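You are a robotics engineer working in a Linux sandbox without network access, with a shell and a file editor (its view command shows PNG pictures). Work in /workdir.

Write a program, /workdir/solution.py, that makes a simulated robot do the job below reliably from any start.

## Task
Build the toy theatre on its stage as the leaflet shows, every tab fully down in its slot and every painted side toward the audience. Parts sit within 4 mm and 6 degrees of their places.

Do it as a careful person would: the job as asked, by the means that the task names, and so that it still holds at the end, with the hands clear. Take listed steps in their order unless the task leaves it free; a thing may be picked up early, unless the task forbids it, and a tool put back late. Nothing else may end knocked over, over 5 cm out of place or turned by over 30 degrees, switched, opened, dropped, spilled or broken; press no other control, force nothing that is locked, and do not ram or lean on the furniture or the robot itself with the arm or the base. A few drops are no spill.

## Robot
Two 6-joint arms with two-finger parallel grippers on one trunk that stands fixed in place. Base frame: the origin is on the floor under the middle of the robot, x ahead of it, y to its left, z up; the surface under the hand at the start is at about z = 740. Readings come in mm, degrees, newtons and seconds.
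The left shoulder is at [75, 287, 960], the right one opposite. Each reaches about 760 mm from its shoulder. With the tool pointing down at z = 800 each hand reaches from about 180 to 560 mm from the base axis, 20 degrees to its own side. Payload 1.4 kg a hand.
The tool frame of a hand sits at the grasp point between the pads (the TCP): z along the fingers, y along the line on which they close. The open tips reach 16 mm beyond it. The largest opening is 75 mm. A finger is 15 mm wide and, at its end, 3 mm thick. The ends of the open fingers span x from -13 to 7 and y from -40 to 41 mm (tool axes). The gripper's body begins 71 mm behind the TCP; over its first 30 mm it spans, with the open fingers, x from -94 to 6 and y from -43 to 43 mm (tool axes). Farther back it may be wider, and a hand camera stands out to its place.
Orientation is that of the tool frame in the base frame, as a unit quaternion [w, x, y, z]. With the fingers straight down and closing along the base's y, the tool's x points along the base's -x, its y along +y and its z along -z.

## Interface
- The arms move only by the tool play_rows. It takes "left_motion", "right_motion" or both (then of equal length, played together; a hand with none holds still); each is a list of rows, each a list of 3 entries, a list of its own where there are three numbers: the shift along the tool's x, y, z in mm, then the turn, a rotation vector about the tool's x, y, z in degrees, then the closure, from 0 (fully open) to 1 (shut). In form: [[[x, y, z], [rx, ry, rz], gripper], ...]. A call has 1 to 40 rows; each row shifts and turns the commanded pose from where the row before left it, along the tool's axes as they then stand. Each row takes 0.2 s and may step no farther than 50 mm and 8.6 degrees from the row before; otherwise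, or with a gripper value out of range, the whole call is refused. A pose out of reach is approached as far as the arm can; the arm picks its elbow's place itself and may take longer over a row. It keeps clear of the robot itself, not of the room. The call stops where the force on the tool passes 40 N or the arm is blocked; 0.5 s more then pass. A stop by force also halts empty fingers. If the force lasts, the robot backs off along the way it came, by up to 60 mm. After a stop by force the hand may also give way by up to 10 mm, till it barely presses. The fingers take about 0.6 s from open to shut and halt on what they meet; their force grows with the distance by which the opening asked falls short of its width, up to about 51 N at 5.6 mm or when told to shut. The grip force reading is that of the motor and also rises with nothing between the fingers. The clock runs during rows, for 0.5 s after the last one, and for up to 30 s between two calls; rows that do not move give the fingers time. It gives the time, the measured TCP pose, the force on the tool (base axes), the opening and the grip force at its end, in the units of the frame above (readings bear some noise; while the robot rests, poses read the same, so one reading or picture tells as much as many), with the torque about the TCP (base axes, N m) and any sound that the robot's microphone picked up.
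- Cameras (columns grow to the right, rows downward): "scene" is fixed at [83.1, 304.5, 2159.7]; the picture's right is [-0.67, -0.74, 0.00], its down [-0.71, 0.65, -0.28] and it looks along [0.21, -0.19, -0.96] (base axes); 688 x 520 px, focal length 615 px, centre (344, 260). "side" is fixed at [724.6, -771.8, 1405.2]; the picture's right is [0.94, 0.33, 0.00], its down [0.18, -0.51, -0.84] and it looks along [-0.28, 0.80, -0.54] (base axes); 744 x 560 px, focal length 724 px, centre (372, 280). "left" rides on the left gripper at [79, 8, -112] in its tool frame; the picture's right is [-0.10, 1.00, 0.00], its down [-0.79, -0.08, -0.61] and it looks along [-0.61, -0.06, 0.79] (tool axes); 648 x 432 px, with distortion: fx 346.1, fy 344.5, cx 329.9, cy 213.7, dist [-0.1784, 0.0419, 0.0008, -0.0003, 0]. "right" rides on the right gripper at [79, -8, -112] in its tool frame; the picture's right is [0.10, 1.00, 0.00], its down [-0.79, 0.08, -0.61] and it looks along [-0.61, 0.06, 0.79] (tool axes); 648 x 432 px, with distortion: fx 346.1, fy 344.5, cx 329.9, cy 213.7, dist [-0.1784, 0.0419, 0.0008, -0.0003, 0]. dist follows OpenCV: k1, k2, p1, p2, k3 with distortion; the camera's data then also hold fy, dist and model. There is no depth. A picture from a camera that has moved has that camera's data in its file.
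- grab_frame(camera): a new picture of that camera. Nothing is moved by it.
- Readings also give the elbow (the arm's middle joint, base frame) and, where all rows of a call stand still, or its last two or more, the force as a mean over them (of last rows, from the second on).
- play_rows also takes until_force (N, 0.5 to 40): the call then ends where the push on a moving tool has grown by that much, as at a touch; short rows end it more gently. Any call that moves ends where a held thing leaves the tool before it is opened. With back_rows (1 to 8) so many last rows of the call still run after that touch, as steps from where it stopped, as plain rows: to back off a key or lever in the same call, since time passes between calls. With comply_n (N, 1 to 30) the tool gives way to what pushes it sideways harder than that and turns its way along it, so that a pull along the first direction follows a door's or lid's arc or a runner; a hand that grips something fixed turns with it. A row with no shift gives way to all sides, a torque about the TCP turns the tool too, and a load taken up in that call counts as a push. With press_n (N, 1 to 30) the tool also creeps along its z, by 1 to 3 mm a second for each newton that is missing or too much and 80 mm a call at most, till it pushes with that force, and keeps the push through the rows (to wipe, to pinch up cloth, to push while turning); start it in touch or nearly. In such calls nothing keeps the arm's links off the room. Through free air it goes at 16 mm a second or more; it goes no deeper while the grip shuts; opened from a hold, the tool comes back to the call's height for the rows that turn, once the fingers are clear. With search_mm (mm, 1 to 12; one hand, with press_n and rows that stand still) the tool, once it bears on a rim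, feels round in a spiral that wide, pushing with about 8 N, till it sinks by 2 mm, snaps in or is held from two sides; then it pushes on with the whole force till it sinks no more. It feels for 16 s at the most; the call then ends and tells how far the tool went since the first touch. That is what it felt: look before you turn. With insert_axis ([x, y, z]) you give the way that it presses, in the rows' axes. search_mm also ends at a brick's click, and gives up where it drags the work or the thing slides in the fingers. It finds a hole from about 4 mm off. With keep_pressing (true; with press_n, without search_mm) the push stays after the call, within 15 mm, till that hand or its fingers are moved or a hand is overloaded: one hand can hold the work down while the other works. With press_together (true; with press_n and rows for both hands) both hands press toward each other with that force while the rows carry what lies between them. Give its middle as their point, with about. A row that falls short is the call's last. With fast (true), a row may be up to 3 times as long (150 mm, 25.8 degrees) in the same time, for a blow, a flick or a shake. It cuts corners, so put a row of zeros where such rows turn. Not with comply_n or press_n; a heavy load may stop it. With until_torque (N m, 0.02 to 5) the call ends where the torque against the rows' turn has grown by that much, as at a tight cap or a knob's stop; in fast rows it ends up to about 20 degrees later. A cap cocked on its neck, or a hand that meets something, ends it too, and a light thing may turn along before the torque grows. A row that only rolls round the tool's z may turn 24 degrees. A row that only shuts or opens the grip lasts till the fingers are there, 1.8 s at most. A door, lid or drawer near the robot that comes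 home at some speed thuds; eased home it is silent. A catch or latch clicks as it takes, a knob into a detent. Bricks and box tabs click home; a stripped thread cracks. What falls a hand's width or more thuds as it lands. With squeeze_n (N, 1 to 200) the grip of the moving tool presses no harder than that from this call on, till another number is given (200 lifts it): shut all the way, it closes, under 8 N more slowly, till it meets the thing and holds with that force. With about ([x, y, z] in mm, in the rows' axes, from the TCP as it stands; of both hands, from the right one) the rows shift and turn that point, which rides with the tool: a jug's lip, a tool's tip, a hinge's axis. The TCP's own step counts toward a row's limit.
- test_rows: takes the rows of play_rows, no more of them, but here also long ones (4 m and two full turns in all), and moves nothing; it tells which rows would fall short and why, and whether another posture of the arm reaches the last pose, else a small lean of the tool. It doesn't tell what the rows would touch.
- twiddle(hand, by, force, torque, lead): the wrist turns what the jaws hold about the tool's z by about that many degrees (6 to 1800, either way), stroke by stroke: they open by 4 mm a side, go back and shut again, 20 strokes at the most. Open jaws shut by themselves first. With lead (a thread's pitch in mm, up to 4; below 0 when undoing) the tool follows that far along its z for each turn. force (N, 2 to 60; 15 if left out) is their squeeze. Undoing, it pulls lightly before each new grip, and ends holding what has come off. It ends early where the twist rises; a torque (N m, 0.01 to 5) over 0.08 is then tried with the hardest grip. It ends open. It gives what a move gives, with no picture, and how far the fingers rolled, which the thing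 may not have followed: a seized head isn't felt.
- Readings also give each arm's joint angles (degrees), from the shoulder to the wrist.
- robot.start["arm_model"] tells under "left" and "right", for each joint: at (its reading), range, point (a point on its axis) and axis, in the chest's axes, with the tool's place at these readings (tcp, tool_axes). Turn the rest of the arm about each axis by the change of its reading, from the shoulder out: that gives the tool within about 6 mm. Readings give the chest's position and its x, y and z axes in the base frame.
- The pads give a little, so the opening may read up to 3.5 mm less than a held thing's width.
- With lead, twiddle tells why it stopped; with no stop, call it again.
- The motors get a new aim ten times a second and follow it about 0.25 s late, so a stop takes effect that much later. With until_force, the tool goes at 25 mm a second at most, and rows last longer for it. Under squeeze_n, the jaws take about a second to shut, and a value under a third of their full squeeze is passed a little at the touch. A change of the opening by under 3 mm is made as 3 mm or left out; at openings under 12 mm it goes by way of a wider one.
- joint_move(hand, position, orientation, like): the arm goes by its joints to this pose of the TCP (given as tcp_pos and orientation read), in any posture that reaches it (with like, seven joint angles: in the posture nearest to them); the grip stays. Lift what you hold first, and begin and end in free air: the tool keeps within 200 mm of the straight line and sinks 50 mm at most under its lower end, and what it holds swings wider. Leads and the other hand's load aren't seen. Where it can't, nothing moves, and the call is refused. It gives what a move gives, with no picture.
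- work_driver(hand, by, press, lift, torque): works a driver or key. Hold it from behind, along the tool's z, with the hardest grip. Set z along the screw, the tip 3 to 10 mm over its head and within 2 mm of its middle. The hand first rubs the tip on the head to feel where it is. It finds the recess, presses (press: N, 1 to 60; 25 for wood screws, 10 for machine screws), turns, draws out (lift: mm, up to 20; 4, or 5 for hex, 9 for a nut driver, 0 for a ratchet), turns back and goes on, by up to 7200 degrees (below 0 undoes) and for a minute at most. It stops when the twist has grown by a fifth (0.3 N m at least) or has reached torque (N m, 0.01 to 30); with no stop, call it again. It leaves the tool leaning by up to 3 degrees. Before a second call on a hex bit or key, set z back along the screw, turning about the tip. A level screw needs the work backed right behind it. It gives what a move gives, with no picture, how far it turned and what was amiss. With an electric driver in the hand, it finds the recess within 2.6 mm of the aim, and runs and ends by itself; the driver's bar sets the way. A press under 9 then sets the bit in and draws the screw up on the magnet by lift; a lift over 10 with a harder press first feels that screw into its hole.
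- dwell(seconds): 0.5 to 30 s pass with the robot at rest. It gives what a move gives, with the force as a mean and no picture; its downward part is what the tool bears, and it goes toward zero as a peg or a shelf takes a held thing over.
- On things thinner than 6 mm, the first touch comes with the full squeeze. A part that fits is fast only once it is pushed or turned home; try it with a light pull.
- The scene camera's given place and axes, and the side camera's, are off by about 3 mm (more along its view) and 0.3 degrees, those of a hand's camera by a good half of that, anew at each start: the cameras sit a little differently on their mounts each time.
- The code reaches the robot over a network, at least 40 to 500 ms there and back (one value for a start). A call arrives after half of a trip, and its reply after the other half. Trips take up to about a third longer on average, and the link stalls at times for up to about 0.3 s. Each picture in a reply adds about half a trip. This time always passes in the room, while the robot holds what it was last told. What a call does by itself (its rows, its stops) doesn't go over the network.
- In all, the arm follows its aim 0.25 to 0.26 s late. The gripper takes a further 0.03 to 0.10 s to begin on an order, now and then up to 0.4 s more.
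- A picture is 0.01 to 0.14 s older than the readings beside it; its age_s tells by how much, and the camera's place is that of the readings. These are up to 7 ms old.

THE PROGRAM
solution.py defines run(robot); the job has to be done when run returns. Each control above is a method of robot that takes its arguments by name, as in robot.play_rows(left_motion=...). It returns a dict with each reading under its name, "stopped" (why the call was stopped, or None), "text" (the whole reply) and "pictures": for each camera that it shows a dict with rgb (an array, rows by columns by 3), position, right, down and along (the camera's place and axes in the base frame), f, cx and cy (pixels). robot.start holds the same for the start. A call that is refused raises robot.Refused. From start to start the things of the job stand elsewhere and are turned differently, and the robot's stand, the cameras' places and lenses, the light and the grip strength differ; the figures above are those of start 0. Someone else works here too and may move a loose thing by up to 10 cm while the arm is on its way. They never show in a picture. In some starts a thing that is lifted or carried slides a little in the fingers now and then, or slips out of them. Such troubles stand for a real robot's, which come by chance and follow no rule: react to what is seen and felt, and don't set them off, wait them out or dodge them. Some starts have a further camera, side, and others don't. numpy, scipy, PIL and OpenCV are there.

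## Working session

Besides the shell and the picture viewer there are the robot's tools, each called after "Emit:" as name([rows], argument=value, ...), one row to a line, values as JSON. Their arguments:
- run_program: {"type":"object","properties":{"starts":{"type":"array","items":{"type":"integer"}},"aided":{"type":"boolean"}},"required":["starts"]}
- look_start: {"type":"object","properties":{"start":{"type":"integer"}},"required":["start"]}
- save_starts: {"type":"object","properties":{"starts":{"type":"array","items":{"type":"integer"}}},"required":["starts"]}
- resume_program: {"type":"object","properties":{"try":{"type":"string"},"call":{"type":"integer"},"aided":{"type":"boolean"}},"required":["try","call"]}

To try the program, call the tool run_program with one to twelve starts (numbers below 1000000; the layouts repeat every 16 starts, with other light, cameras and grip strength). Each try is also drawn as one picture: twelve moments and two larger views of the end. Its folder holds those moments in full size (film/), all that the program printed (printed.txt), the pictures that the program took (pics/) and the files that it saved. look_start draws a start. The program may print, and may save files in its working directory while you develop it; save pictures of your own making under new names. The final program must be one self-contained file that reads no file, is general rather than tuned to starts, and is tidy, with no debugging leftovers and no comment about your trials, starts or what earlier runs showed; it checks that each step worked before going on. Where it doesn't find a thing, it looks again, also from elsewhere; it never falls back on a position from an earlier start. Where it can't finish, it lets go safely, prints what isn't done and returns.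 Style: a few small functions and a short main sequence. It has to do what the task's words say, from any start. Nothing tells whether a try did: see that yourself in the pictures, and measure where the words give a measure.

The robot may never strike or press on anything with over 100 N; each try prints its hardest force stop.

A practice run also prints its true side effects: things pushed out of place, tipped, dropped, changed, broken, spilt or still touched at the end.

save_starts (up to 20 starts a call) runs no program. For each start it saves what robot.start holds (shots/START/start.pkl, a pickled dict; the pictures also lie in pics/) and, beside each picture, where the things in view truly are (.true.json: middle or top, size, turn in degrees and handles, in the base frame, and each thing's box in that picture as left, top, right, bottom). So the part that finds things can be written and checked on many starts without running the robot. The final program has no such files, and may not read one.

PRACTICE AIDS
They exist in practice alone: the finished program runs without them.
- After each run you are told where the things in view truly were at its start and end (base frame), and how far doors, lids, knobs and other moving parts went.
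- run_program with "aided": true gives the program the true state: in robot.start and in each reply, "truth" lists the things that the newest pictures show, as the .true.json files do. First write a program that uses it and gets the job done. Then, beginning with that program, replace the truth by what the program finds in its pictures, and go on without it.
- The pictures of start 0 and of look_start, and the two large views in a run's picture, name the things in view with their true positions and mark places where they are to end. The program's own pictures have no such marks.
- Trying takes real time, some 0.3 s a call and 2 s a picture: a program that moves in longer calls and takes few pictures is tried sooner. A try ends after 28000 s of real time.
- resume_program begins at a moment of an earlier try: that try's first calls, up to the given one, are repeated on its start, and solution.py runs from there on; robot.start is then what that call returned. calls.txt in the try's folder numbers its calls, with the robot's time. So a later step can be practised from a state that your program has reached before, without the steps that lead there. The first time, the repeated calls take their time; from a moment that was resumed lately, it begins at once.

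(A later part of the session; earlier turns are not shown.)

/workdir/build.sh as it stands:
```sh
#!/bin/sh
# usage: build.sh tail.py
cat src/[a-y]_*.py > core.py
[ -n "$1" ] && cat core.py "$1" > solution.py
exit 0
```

```bash
cd /workdir; cat mc_a.txt mc_b.txt | cut -c1-150; cat /tmp/bash_jobs.1000/0b37adbf7c5f/stderr | tail -5
```

```text
600 L8 [r 450>420] [l 463>398] [s 481>445] 72s
601 L9 [l 414>398] 23s
602 L10 [r 489>420] [l 512>398] bridge:21 [s 526>432] 41s
603 L11 [l 410>398] 22s
604 L12 [r 493>420] [l 491>398] [s 517>432] left curtain:20 left column:19 33s
605 L13 [l 418>398] 24s
606 L14  14s
607 L15  14s
608 L0 [l 473>398] [s 484>432] 41s
609 L1  15s
610 L2 [r 481>420] [l 477>398] [s 504>432] 42s
611 L3  16s
612 L4  17s
613 L5  24s
614 L6  17s
615 L7 [r 446>420] [l 439>398] [s 468>432] backdrop:19 76s
716 L7 [r 470>420] [l 451>398] [s 486>450] backdrop:21 82s
5000 (448,-69) beam(-188,66) [l 427>398] 35s
5001 (458,-44) beam(-206,28) [l 431>383] 25s
5002 (470,-44) beam(-188,-44) [r 440>420] [l 450>398] [s 470>434] 46s
5003 (467,-82) beam(-180,-72) [r 448>420] [l 435>398] [s 467>431] 43s
5004 (450,-61) beam(-206,-39) [l 425>398] 29s
5005 (457,-58) beam(-155,10) [l 424>398] 24s
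5006 (492,-63) beam(-180,-19) [r 458>420] [l 477>398] [s 492>432] 47s
5007 (495,-90) beam(-203,20) [r 473>420] [l 467>398] [s 495>432] 40s
5008 (475,-78) beam(-210,-52) [l 465>398] [s 475>439] 45s
5009 (458,-50) beam(-187,-129) [l 433>398] 28s
5010 (466,-89) beam(-156,13) [l 455>398] [s 466>430] 64s
5011 (475,-70) beam(-180,-103) [r 469>420] [l 431>398] [s 475>439] 43s
5012 (493,-31) beam(-184,-16) [r 473>420] [l 463>398] [s 493>432] 45s
5013 (488,-46) beam(-186,-121) [r 464>420] [l 462>383] [s 488>452] 41s
5014 (479,-44) beam(-171,14) [r 464>420] [l 445>398] [s 479>443] 50s
5015 (462,-88) beam(-187,95) [r 442>420] [l 432>398] orange house:19 41s
5016 (486,-33) beam(-177,126) [r 462>420] [l 461>383] wave:19 [s 486>450] 41s
5017 (447,-40) beam(-178,33) [l 427>398] [s 447>411] 45s
5018 (465,-67) beam(-204,147) [l 446>398] [s 465>429] 44s
5019 (492,-79) beam(-203,-14) [r 465>420] [l 468>398] [s 492>456] 52s
2000 (467,74) beam(-208,2) [l 445>398] [s 467>431] left column:19 39s
2001 (443,-39) beam(-181,157)  18s
2002 (517,150) beam(-204,-31) [r 487>420] [l 498>383] [s 517>432] 49s
2003 (422,130) beam(-209,-127) left curtain:22 24s
2004 (477,-17) beam(-177,-152) [r 466>420] [l 438>398] [s 477>441] 47s
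2005 (490,31) beam(-209,31) [r 464>420] [l 466>398] [s 490>454] backdrop:20 59s
2006 (515,50) beam(-205,-31) [r 499>420] [l 480>398] [s 515>432] 46s
2007 (497,31) beam(-176,-75) [r 472>420] [l 471>398] [s 497>432] 50s
2008 (518,81) beam(-206,30) [r 492>420] [l 494>398] [s 518>432] 49s
2009 (409,60) beam(-151,-25) [l 395>383] left column:22 22s
2010 (414,56) beam(-159,-1)  19s
2011 (495,-27) beam(-208,-12) [r 477>420] [l 462>398] wave:20 [s 495>432] 43s
2012 (413,-72) beam(-189,-73)  21s
2013 (418,-25) beam(-160,17)  18s
2014 (522,89) beam(-204,-130) [r 503>420] [l 491>398] [s 522>432] 51s
2015 (456,-34) beam(-209,-34) [l 445>383] [s 456>420] 42s
2016 (530,-5) beam(-155,2) [r 514>420] [l 496>398] [s 530>432] 38s
2017 (526,44) beam(-161,-16) [r 495>420] [l 506>398] [s 526>432] 47s
2018 (453,-45) beam(-190,59) [l 423>398] 31s
2019 (398,21) beam(-190,159)  17s
2020 (450,39) beam(-190,130) [l 423>398] [s 450>414] 29s
2021 (496,145) beam(-205,-78) [r 460>420] [l 482>398] [s 496>432] 64s
2022 (415,-67) beam(-203,-155)  20s
2023 (389,-35) beam(-189,-19)  16s
2024 (483,-36) beam(-205,-109) [r 474>420] [l 442>398] [s 483>447] 43s
2025 (534,6) beam(-187,-92) [r 514>420] [l 505>398] bridge:22 [s 534>432] 39s
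2026 (404,70) beam(-182,-44) left column:22 23s
2027 (376,6) beam(-176,-1)  14s
2028 (437,58) beam(-160,-7)  16s
2029 (503,-80) beam(-185,84) [r 478>420] [l 478>398] [s 503>432] 55s
2030 (438,112) beam(-184,101) [l 408>398] left curtain:20 21s
2031 (437,42) beam(-180,93)  15s
2032 (458,63) beam(-185,167) beam:20 [l 433>398] [s 458>422] 43s
2033 (389,80) beam(-189,-109)  19s
2034 (384,108) beam(-184,84)  17s
2035 (402,113) beam(-169,-7)  17s
2036 (531,11) beam(-179,-77) [r 496>420] [l 515>398] bridge:19 [s 531>432] 50s
2037 (519,-12) beam(-176,-89) [r 505>420] [l 482>398] wave:21 [s 519>432] 45s
2038 (480,156) beam(-157,0) [r 474>420] [l 437>383] [s 480>444] 68s
2039 (474,138) beam(-209,-37) [r 439>420] [l 459>383] [s 474>438] 47s
```

```bash
cd /workdir/src && cat build.sh && ./build.sh && wc -l core.py && (python3 -m pyflakes core.py 2>&1 | head -20); ls /workdir /workdir/src; ls /workdir/runs | tail -15
```

```text
/workdir:
S.pkl
b2_0.pkl
b2_1.pkl
b3_0.pkl
b3_1.pkl
b4_0.pkl
b4_1.pkl
bench
bench0.py
bench1.py
bench2.py
bench3.py
bench4.py
build.sh
cal13.pkl
cam13.pkl
core.py
dbg.py
dbgtail.py
e1.py
e10.py
e11.py
e12.py
e13.py
e14.py
e15.py
e16.py
e17.py
e18.py
e19.py
e2.py
e20.py
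e21.py
e22.py
e3.py
e9.py
ed1.py
faces.pkl
faces2.pkl
facing.py
fake.py
geo.py
kin.py
layouts.txt
ld.py
lib0.py
lib1.py
mc.py
mc2.py
mc_a.txt
mc_b.txt
mc_old_a.txt
mc_old_b.txt
mk.py
pics
rect.pkl
runs
sh.py
shots
solution.py
src
src_ctx10a
src_ctx11a
src_ctx3
src_ctx5a
src_ctx6a
src_ctx7a
src_ctx8a
src_ctx8b
src_ctx9a
src_ctx9b
start0
stats.py
t1.py
t10.py
t100.py
t101.py
t102.py
t11.py
t12.py
t13.py
t14.py
t15.py
t16.py
t17.py
t18.py
t19.py
t2.py
t20.py
t21.py
t22.py
t23.py
t24.py
t25.py
t26.py
t27.py
t28.py
t28b.py
t29.py
t3.py
t30.py
t31.py
t4.py
t40.py
t41.py
t42.py
t43.py
t5.py
t50.py
t51.py
t52.py
t53.py
t54.py
t55.py
t56.py
t57.py
t58.py
t59.py
t6.py
t60.py
t61.py
t62.py
t63.py
t64.py
t65.py
t66.py
t67.py
t68.py
t69.py
t7.py
t70.py
t71.py
t72.py
t73.py
t74.py
t75.py
t76.py
t77.py
t78.py
t79.py
t8.py
t80.py
t81.py
t82.py
t83.py
t84.py
t85.py
t86.py
t87.py
t88.py
t89.py
t9.py
t90.py
t91.py
t92.py
t93.py
t94.py
t95.py
t96.py
t97.py
t98.py
t99.py
tail.py
tail0.py
tail1.py
tail2.py
tail3.py
tail4.py
track.py
v
views13.pkl
vis.py
zoom.py
zoom2.py

/workdir/src:
a_geo.py
b_world.py
c_vision.py
d_kin.py
e_arm.py
f_cell.py
g_survey.py
h_plan.py
i_work.py
j_move.py
k_main.py
037_start139
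037_start140
037_start143
038_start144
038_start145
038_start146
038_start147
038_start148
038_start149
038_start150
038_start151
038_start152
038_start153
038_start154
038_start156cat: build.sh: No such file or directory
```

```bash
cd /workdir && cat build.sh && ./build.sh && wc -l core.py && (python3 -m pyflakes core.py 2>&1 | head -20); cp -r src src_ctx12a; sed -n 1,420p core.py
```

```text
#!/bin/sh
# usage: build.sh tail.py
cat src/[a-y]_*.py > core.py
[ -n "$1" ] && cat core.py "$1" > solution.py
exit 0
1804 core.py
python3.13: No module named pyflakes
"""Builds the toy theatre. Lengths are in mm, angles in degrees, poses are 4 x 4 matrices."""
import contextlib
import itertools

import cv2
import numpy as np
from numpy.linalg import inv, norm
from scipy.optimize import least_squares
from scipy.sparse.csgraph import dijkstra
from scipy.spatial.distance import cdist
from scipy.spatial.transform import Rotation


class Trouble(Exception):
    """A step did not work."""


# ---------------------------------------------------------------- geometry

def pose(shift=(0, 0, 0), turn=(0, 0, 0)):
    T = np.eye(4)
    T[:3, :3] = cv2.Rodrigues(np.radians(np.array(turn, float)))[0]
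    T[:3, 3] = shift
    return T


def twist(T):
    return np.r_[T[:3, 3], Rotation.from_matrix(T[:3, :3]).as_rotvec(degrees=True)]


def apply(T, points):
    return np.asarray(points, float) @ T[:3, :3].T + T[:3, 3]


def unit(v):
    return v / (norm(v, axis=-1, keepdims=True) + 1e-12)


def raised(T, height):
    return pose((0, 0, height)) @ T


def levelled(T, z):
    """The pose at this height, tipped till the axis of it that is nearly vertical is so."""
    tip = np.degrees(np.cross(T[:3, :3] @ np.rint(T[2, :3]), (0, 0, 1)))
    return pose((T[0, 3], T[1, 3], z), tip) @ pose(-T[:3, 3]) @ T


def pose_grid(spans, steps):
    """All poses whose six coordinates lie within +-spans, a step apart."""
    axes = [np.arange(-int(span / step), int(span / step) + 1) * step for span, step in zip(spans, steps)]
    x = np.stack(np.meshgrid(*axes), -1).reshape(-1, 6)
    grid = np.tile(np.eye(4), (len(x), 1, 1))
    grid[:, :3, :3] = Rotation.from_rotvec(x[:, 3:], degrees=True).as_matrix()
    grid[:, :3, 3] = x[:, :3]
    return grid


def turn_x(a):
    return pose(turn=(a, 0, 0))


def turn_y(a):
    return pose(turn=(0, a, 0))


def turn_z(a):
    return pose(turn=(0, 0, a))


# ---------------------------------------------------------------- the kit
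# Frames of the kit: x away from the audience, y to its left, z up. A board's origin is the middle of
# its top; a part's origin is the middle of the line where its tab begins.

STAGE_TOP, RACK_TOP, MAT_TOP, TABLE_TOP = 771.0, 766.0, 749.0, 740.0
TAB, PEG, CARD, MOUTH = 12.0, 9.0, 3.0, 2.5
COLUMN_TOP, BEAM, SWAG = 126.0, (22.0, 264.0, 24.0), 24
BEAM_X = -153   # where the beam usually lies, from the stage's middle
FIELD = 170   # half the size of a card's distance map
ATTITUDES = [turn_y(roll) @ turn_z(facing) for roll in (0, 90, 180, 270) for facing in (0, 180)]   # of a lying beam


def mirrored(outline):
    return [(-y, z) for y, z in outline[::-1]]


def symmetric(half):
    return half + mirrored([point for point in half if point[0]])


HOUSE = [(28, 0), (28, 103), (30, 103), (21, 113), (-12, 113), (-12.5, 118), (-10, 125), (-22, 125), (-20, 118),
         (-21, 113), (-30, 103), (-28, 103), (-28, 0)]
CURTAIN = [(17.5, 0), (17.5, 124), (-27.1, 124), (-24.8, 111), (-20.8, 97), (-14.8, 82), (-6.8, 66), (1.7, 48),
           (-17.5, 0)]
# name: outline (y, z) above the tab, tab length, rack, place in the rack, place on the stage, points to pinch
CARDS = {
    "bridge": (symmetric([(50, 0), (50, 35.5), (10, 53.5), (10, 65), (0, 70.3)]), 60, 1, (0, 50), (58, 0),
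               [(0, 50), (25, 32), (-25, 32), (38, 22), (-38, 22)]),
    "wave": (symmetric([(57, 0)] + [(y, 18 + 4 * abs(np.sin(y * np.pi / 16))) for y in (57, *range(52, -1, -4))]), 70, 1,
             (-110, 42), (2, 0), [(y, 16) for y in (8, -8, 24, -24, 40, -40)]),
    "gondola": ([(36, 0), (36, 10.5), (42, 15), (46, 23), (50, 38), (46, 28), (40, 22), (30, 19.3), (13.5, 18.3),
                 (13.5, 34), (-10, 34), (-10, 18.3), (-28, 20), (-36, 24), (-41, 31), (-43.5, 42), (-51, 42), (-51, 29),
                 (-47, 22), (-42, 14), (-36, 10.3), (-36, 0)], 50, 1, (-55, -52), (30, 0), [(2, 23), (2, 28)]),
    "harlequin": (symmetric([(14.3, 0), (14.3, 4), (8.4, 4), (8.4, 23), (14.7, 34.5), (8.6, 43), (8.5, 45.5), (5.3, 47),
                             (5.7, 54), (10.5, 54.3), (11.7, 61.5), (0, 59.7)]), 18, -1, (-55, -28), (-26, 54),
                  [(0, 44), (0, 36)]),
    "lady": (symmetric([(14.3, 0), (13.6, 12), (12, 19), (9, 25), (14.6, 33.7), (8.4, 43), (8.3, 45), (5.3, 47),
                        (5.8, 52.5), (7, 57), (5, 61.5), (0, 63)]), 18, -1, (-55, -84), (-26, 18), [(0, 44), (0, 36)]),
    "clown": (symmetric([(14.3, 0), (14.3, 4), (9, 4), (9, 23), (10.3, 24), (10.5, 27.5), (14.7, 34.5), (9.3, 42),
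                         (9, 45.5), (5.5, 47.5), (6.3, 54), (0, 69)]), 18, -1, (-55, 84), (-26, -18),
              [(0, 44), (0, 36)]),
    "doctor": (symmetric([(14.3, 0), (14.3, 4), (13, 4), (8.6, 45), (5.5, 47), (5.8, 54), (11.7, 54), (11.7, 57.5),
                          (6.3, 57.5), (6.3, 63.7)]), 18, -1, (-55, 28), (-26, -54), [(0, 44), (0, 36)]),
    "orange house": (HOUSE, 36, 1, (55, -70), (58, 84), [(0, 100), (14, 96), (-14, 96), (14, 75), (-14, 75)]),
    "pink house": (mirrored(HOUSE), 36, 1, (55, 20), (58, -84), [(0, 100), (14, 96), (-14, 96), (14, 75), (-14, 75)]),
    "backdrop": (symmetric([(108, 0), (108, 138)]), 120, 1, (110, 0), (86, 0),
                 [(y, 118) for y in range(-90, 91, 15)] + [(92, 90), (-92, 90)]),
    "left curtain": (CURTAIN, 24, -1, (110, 75), (-54, 96.6), [(-4, 108), (2, 90)]),
    "right curtain": (mirrored(CURTAIN), 24, -1, (110, -15), (-54, -96.6), [(4, 108), (-2, 90)]),
    "crest": (symmetric([(25, 0), (25, 5), (29, 9), (35.2, 16), (35.2, 38), (27, 35.5), (17, 34), (15, 45), (11, 44),
                         (5, 36), (3, 44), (0, 48)]), 36, -1, (-110, 0), (0, 0), [(0, 27), (18, 23), (-18, 23)]),
}
# name: place in the right rack, place on the stage
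COLUMNS = {"left column": ((55, -45), (-82, 116)), "right column": ((55, -92), (-82, -116))}


def prism(base, lift, smooth):
    """Faces (corners, group) of a polygon drawn out along its normal; smooth sides form one group."""
    base = np.array(base, float)
    top = base + lift
    sides = [(np.array([base[i - 1], base[i], top[i], top[i - 1]]), 2 if smooth else 2 + i) for i in range(len(base))]
    return [(base[::-1], 0), (top, 1)] + sides


def rectangle(x, y, length, width, z=0.0):
    return np.array([(x + i * length / 2, y + j * width / 2, z) for i, j in ((1, -1), (1, 1), (-1, 1), (-1, -1))])


def board(length, width, height):
    return prism(rectangle(0, 0, length, width, -height), (0, 0, height), False)


class Body:
    """A rigid thing, placed in the base frame or on its parent (a board or an arm)."""
    SLOT = 9

    def __init__(self, name, faces, place, spacing=4):
        self.name, self.place, self.parent, self.first, self.pivot, self.spacing = name, place, None, place, pose(), spacing
        self.faces, self.samples, self.slots, self.field = [], np.zeros((0, 10)), [], None
        self.add(faces)
        corners = np.vstack([face[0] for face in faces])
        self.low, self.high = corners.min(0), corners.max(0)
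        self.middle, self.seat, self.unseen = pose((self.low + self.high) / 2), None, False

    def add(self, faces, spacing=None):
        """Keeps the faces, and samples of their edges: point, direction, inward direction, group."""
        for corners, group in faces:
            following = np.roll(corners, -1, 0)
            normal = unit(np.cross(corners, following).sum(0))
            self.faces.append((corners, normal, group))
            for a, b in zip(corners, following):
                count, along = int(norm(b - a) / (spacing or self.spacing) + 0.2), unit(b - a)
                rows = [np.r_[a + (b - a) * (i + 0.5) / count, along, np.cross(normal, along), group] for i in range(count)]
                self.samples = np.vstack([self.samples] + rows)

    def cut(self, x, y, thickness, length):
        self.add([(rectangle(x, y, thickness + MOUTH, length + MOUTH, self.high[2] + 0.05), self.SLOT)])
        self.slots.append((pose((x, y, self.high[2])), thickness, length))

    @property
    def pose(self):
        return self.place if self.parent is None else self.parent.pose @ self.place

    @property
    def base(self):
        """The board under the thing, or else the thing itself."""
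        return self.parent.base if isinstance(self.parent, Body) else self

    def put(self, parent, place, pivot=np.eye(4)):
        """The pivot is the frame, in the thing's own, about which it may shift and turn in its new place."""
        self.parent, self.place, self.pivot = parent, place, pivot

    def distance(self, spheres):
        """How far the nearest of these spheres (x, y, z, radius in the base frame) is from the thing."""
        local = apply(inv(self.pose), spheres[:, :3])
        gap = np.abs(local - self.middle[:3, 3]) - (self.high - self.low) / 2
        distance = norm(np.maximum(gap, 0), axis=1) + np.minimum(gap.max(1), 0)
        if self.field is not None:
            y, z = np.clip(np.rint(local[:, 1:] + FIELD), 0, 2 * FIELD - 1).astype(int).T
            distance = np.maximum(distance, np.hypot(np.maximum(gap[:, 0], 0), self.field[z, y]))
        return (distance - spheres[:, 3]).min()


def dots(thing, T):
    """Some points on a thing's edges when it has this pose, as spheres."""
    points = apply(T, thing.samples[::len(thing.samples) // 80 + 1, :3])
    return np.c_[points, np.zeros(len(points))]


def make_card(name, outline, tab, pinches):
    bare = symmetric([(-tab / 2, 0), (-tab / 2, 2.5 - TAB), (2.5 - tab / 2, -TAB)])
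    outline = outline + bare
    card = Body(name, prism([(-CARD / 2, y, z) for y, z in outline], (CARD, 0, 0), True), pose(), 2 if tab < 20 else 3)
    card.add([(np.array([(-CARD / 2 - 0.05, y, z) for y, z in bare[::-1]]), 3)], 1.5)
    outside = cv2.fillPoly(np.ones((2 * FIELD, 2 * FIELD), np.uint8), [np.rint(np.array(outline) + FIELD).astype(np.int32)], 0)
    card.field = cv2.distanceTransform(outside, cv2.DIST_L2, 5)
    card.thickness, card.tab, card.depth = CARD, (CARD, tab), TAB
    card.holds = [pose((0, y, z)) for y, z in pinches]
    return card


def make_column(name):
    ring = np.array([(np.cos(a), np.sin(a), 0) for a in np.arange(16) * np.pi / 8])
    faces = []
    for radius, z, height in ((4, -TAB + 2, TAB - 2), (10.7, 0, 5), (9.1, 5, 115), (10.7, 120, 6), (3.5, COLUMN_TOP, PEG)):
        faces += [(corners, 2) for corners, _ in prism(ring * radius + (0, 0, z), (0, 0, height), True)]
    column = Body(name, faces, pose())
    column.thickness, column.tab, column.depth = 21, (8, 8), TAB
    column.holds = [pose((0, 0, 105), (0, 0, facing)) for facing in range(0, 180, 30)]
    return column


def make_beam():
    """The beam has its origin in the middle of its underside, and its pattern on the face toward -x."""
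    width, length, height = BEAM
    faces = [(corners, 2) for corners, _ in prism(rectangle(0, 0, width, length), (0, 0, height), True)]
    beam = Body("beam", faces, pose())
    beam.add(faces[2::2], 2)
    beam.add([(apply(turn_y(-90), rectangle(height / 2, 0, height - 4.2, length - 4.2, width / 2 + 0.05)), Body.SLOT)])
    beam.cut(0, 0, CARD, CARDS["crest"][1])
    for y in (116, -116):
        beam.cut(0, y, 6.6, 6.6)
    beam.thickness, beam.tab, beam.depth = height, (width, 232), PEG
    beam.holds = [beam.middle @ turn_y(side) @ pose((0, y, 5)) for side in (0, 90, 180, 270) for y in (0, 30, -30)]
    return beam


STAND = [Body("shelf", board(235, 830, 40), pose((55, 0, 897))), Body("mast", board(90, 90, 700), pose((-30, 0, 1600)))]


class Kit:
    """Where all the things of the job are believed to be."""

    def __init__(self):
        self.stage = Body("stage", board(200, 270, 18.6), pose())
        self.stage.add([(rectangle(44.9, 0, 110.2, 270, 0.02), 8)])
        bordered = (self.stage.samples[:, 0] < -99.9) & (self.stage.samples[:, 9] != 1)
        self.stage.samples = self.stage.samples[~bordered]
        self.racks = {1: Body("left rack", board(256, 224, 16.6), pose()), -1: Body("right rack", board(256, 224, 16.6), pose())}
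        self.boards, self.beam = [self.stage, *self.racks.values()], make_beam()
        self.parts = {"beam": self.beam}
        for name, (outline, tab, side, stock, goal, pinches) in CARDS.items():
            self.stock(make_card(name, outline, tab, pinches), self.racks[side], stock, goal)
        for name, (stock, goal) in COLUMNS.items():
            self.stock(make_column(name), self.racks[-1], stock, goal)
        self.things = self.boards + list(self.parts.values())
        self.lay_out(pose((450, 0, STAGE_TOP)))

    def stock(self, part, rack, stock, goal):
        self.parts[part.name] = part
        part.put(rack, pose((*stock, 0)))
        rack.cut(*stock, *part.tab)
        if part.name != "crest":
            self.stage.cut(*goal, *part.tab)
        holder = self.beam if part.name == "crest" else self.stage
        part.goal = holder, holder.slots[0 if holder is self.beam else -1][0]

    def goal(self, part):
        """The holder and the place on it where a part belongs; the beam's follows the columns' pegs."""
        if part is not self.beam:
            return part.goal
        left, right = [apply(self.parts[name].place, (0, 0, COLUMN_TOP / 2)) for name in COLUMNS]
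        turn = np.degrees(np.arctan2(right[0] - left[0], left[1] - right[1]))
        return self.stage, pose((*(left + right)[:2] / 2, COLUMN_TOP), (0, 0, turn))

    def lying(self, middle):
        """The beam's pose when laid along the y axis of this level pose, on the face that is now undermost."""
        tops = [thing.place[2, 3] for thing in self.boards + [self.mat]
                if thing.distance(np.r_[middle[:2, 3], thing.place[2, 3], 0][None]) < (18 if thing is self.mat else 1)]
        attitude = max(ATTITUDES, key=lambda A: (A * self.beam.pose)[:3, :3].sum())
        return levelled(middle, max(tops + [TABLE_TOP]) + BEAM[2] / 2) @ attitude @ inv(self.beam.middle)

    def lay_beam(self, T):
        self.beam.put(None, T, inv(T) @ pose((T @ self.beam.middle)[:3, 3]))
        self.beam.first = T

    def lay_out(self, stage_pose):
        """Places the stage, and the racks and the beam where they usually lie beside it."""
        self.stage.place, self.beam.place = stage_pose, stage_pose @ pose((BEAM_X, 0, MAT_TOP - STAGE_TOP))
        for side, rack in self.racks.items():
            rack.place = stage_pose @ pose((-25, 282 * side, RACK_TOP - STAGE_TOP))
        for thing in self.boards + [self.beam]:
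            thing.first = thing.place
        self.mat = Body("mat", board(300, 780, 9), stage_pose @ pose((-29, 0, MAT_TOP - STAGE_TOP)), 400)
        table = Body("table", board(1000, 1600, 40), stage_pose @ pose((270, 0, TABLE_TOP - STAGE_TOP)), 400)
        leaflet = Body("leaflet", board(40, 900, 280), stage_pose @ pose((170, 0, -40), (0, 25, 0)) @ pose((0, 0, 320)))
        self.room = [self.mat, table, leaflet, *STAND]


# ---------------------------------------------------------------- seeing

HIDDEN = -1


def camera_pose(picture):
    u, _, v = np.linalg.svd(np.array([picture["right"], picture["down"], picture["along"]]).T)
    T = pose(picture["position"])
    T[:3, :3] = u @ v
    return T


def clip_near(corners, near=15.0):
    kept = []
    for a, b in zip(np.roll(corners, 1, 0), corners):
        if (a[2] < near) != (b[2] < near):
            kept.append(a + (b - a) * (near - a[2]) / (b[2] - a[2]))
        if b[2] >= near:
            kept.append(b)
    return np.array(kept)


class View:
    """An undistorted picture, with the pose of its camera and the robot (as spheres) at that moment."""

    def __init__(self, picture, camera, things, spheres):
        self.pose, self.things, self.spheres = camera, things, spheres
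        rgb, self.f = picture["rgb"], picture["f"]
        lens = np.array(picture.get("dist", np.zeros(5)), float)
        self.size = (np.array(rgb.shape[1::-1]) * (1.3 if lens.any() else 1)).astype(int)
        self.centre = self.size / 2
        given = np.array([[self.f, 0, picture["cx"]], [0, picture.get("fy", self.f), picture["cy"]], [0, 0, 1]])
        plain = np.array([[self.f, 0, self.centre[0]], [0, self.f, self.centre[1]], [0, 0, 1]])
        u, v = cv2.initUndistortRectifyMap(given, lens, None, plain, tuple(self.size), cv2.CV_32FC1)
        self.image = cv2.remap(rgb.astype(np.float32), u, v, cv2.INTER_CUBIC, borderMode=cv2.BORDER_REPLICATE)
        self.outside = (u < 2) | (v < 2) | (u > rgb.shape[1] - 3) | (v > rgb.shape[0] - 3)

    def project(self, local):
        return local[..., :2] / np.maximum(local[..., 2:], 1) * self.f + self.centre

    def lookup(self, table, pixels):
        u, v = np.moveaxis(np.clip(np.rint(pixels), 0, self.size - 1).astype(int), -1, 0)
        return table[v, u]

    def colours(self, points):
        """Red, green and blue at these points of the base frame."""
        return np.moveaxis(self.lookup(self.image, self.project(apply(inv(self.pose), points))), -1, 0).clip(0) + 8

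    def robot_nearness(self):
        """1 / depth of the robot in each pixel."""
        nearness = np.zeros(self.outside.shape, np.float32)
        local = apply(inv(self.pose), self.spheres[:, :3])
        for i in np.argsort(-local[:, 2]):
            radius, (u, v) = max(self.spheres[i, 3], 5), self.project(local[i])
            if local[i, 2] > max(radius, 30) and abs(u) + abs(v) < 4000:
                cv2.circle(nearness, (int(u), int(v)), int(self.f * radius / local[i, 2]), 1 / (local[i, 2] - 4), -1)
        return nearness

    def render(self):
        """Which face of which thing each pixel should show."""
        nearness = self.robot_nearness()
        labels = np.where(nearness > 0, HIDDEN, 0).astype(np.int16)
        for index, thing in enumerate(self.things):
            T = inv(self.pose) @ thing.pose
            for corners, normal, group in thing.faces:
                corners, normal = apply(T, corners), T[:3, :3] @ normal
                if normal @ corners[0] < -1e-6 and corners[:, 2].max() > 15:
                    self.draw(corners, normal / (normal @ corners[0]), 10 * index + group + 1, labels, nearness)
        labels[self.outside] = HIDDEN
        labels[[0, -1]] = labels[:, [0, -1]] = HIDDEN
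        return labels

    def draw(self, corners, plane, label, labels, nearness):
        pixels = self.project(corners if corners[:, 2].min() > 15 else clip_near(corners))
        low, high = np.clip([pixels.min(0), pixels.max(0) + 2], 0, self.size).astype(int)
        if (high > low).all():
            window = np.s_[low[1]:high[1], low[0]:high[0]]
            inside = cv2.fillPoly(np.zeros((high - low)[::-1], np.uint8), [((pixels - low) * 16).astype(np.int32)], 1, shift=4)
            u, v = [(np.arange(low[i], high[i]) - self.centre[i]) / self.f * plane[i] for i in (0, 1)]
            near = np.clip(u + v[:, None] + plane[2], 1 / corners[:, 2].max(), 1 / max(corners[:, 2].min(), 15))
            front = (inside > 0) & (near.astype(np.float32) > nearness[window])
            labels[window][front], nearness[window][front] = label, near[front]

    def outward(self, T, samples):
        """Pixels of edge samples, and the directions in the picture that lead out of their faces."""
        pixels, ahead, inner = [self.project(apply(T, samples[:, :3] + 0.2 * step))
                                for step in (0, samples[:, 3:6], samples[:, 6:9])]
        normals = unit(ahead - pixels) @ [[0, 1], [-1, 0]]
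        return pixels, normals * np.sign(((pixels - inner) * normals).sum(1))[:, None]

    def edges(self, body):
        """The clear edge samples of a body and of what stands on it, in its frame, each with a weight."""
        labels, found = self.render(), []
        for index, thing in enumerate(self.things):
            if body in (thing, thing.parent):
                T = inv(self.pose) @ thing.pose
                pixels, normals = self.outward(T, thing.samples)
                a, b, c, d = [self.lookup(labels, pixels + k * normals) for k in (-2.2, -1.0, 1.4, 2.6)]
                clear = (b == 10 * index + thing.samples[:, 9] + 1) & (a == b) & (b != c) & (c == d) & (c != HIDDEN)
                samples = thing.samples[clear & (apply(T, thing.samples[:, :3])[:, 2] > 30)]
                S = pose() if thing is body else thing.place
                points = apply(S, samples[:, :3])
                weights = np.ones(len(points)) if thing is body else 0.3 / (1 + np.abs(points[:, 2]) / 15) ** 2
                found.append(np.c_[points, samples[:, 3:6] @ S[:3, :3].T, samples[:, 6:9] @ S[:3, :3].T, samples[:, 9], weights])
        return np.vstack(found)

    def measure(self, T, samples, reach):
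        """Where the picture has an edge near each sample: pixels, normals, and whether there is one."""
        pixels, normals = self.outward(T, samples)
        across = np.arange(-reach - 1.5, reach + 1.6, 0.5)
        spots = pixels[:, None] + across[:, None] * normals[:, None]
        along = (normals @ [[0, 1], [-1, 0]])[:, None]
        profile = sum(cv2.remap(self.image, (spots + k * along).astype(np.float32), None, cv2.INTER_CUBIC) for k in (-1, 0, 1)) / 3
        step, offsets = profile[:, 3:] - profile[:, :-3], (across[3:] + across[:-3]) / 2
        strength = np.where(samples[:, 9:10] == Body.SLOT, step.sum(2) / 1.73, norm(step, axis=2))
        best = np.clip((strength * np.exp(-0.5 * (offsets / reach) ** 2)).argmax(1), 1, len(offsets) - 2)
        a, b, c = [strength[np.arange(len(best)), best + k] for k in (-1, 0, 1)]
        offset = offsets[best] + 0.5 * np.clip(0.5 * (a - c) / np.minimum(a - 2 * b + c, -1e-3), -1, 1)
        return pixels + offset[:, None] * normals, normals, b > 4 + 0.06 * profile.mean((1, 2))

    def scores(self, body, grid, blur):
```

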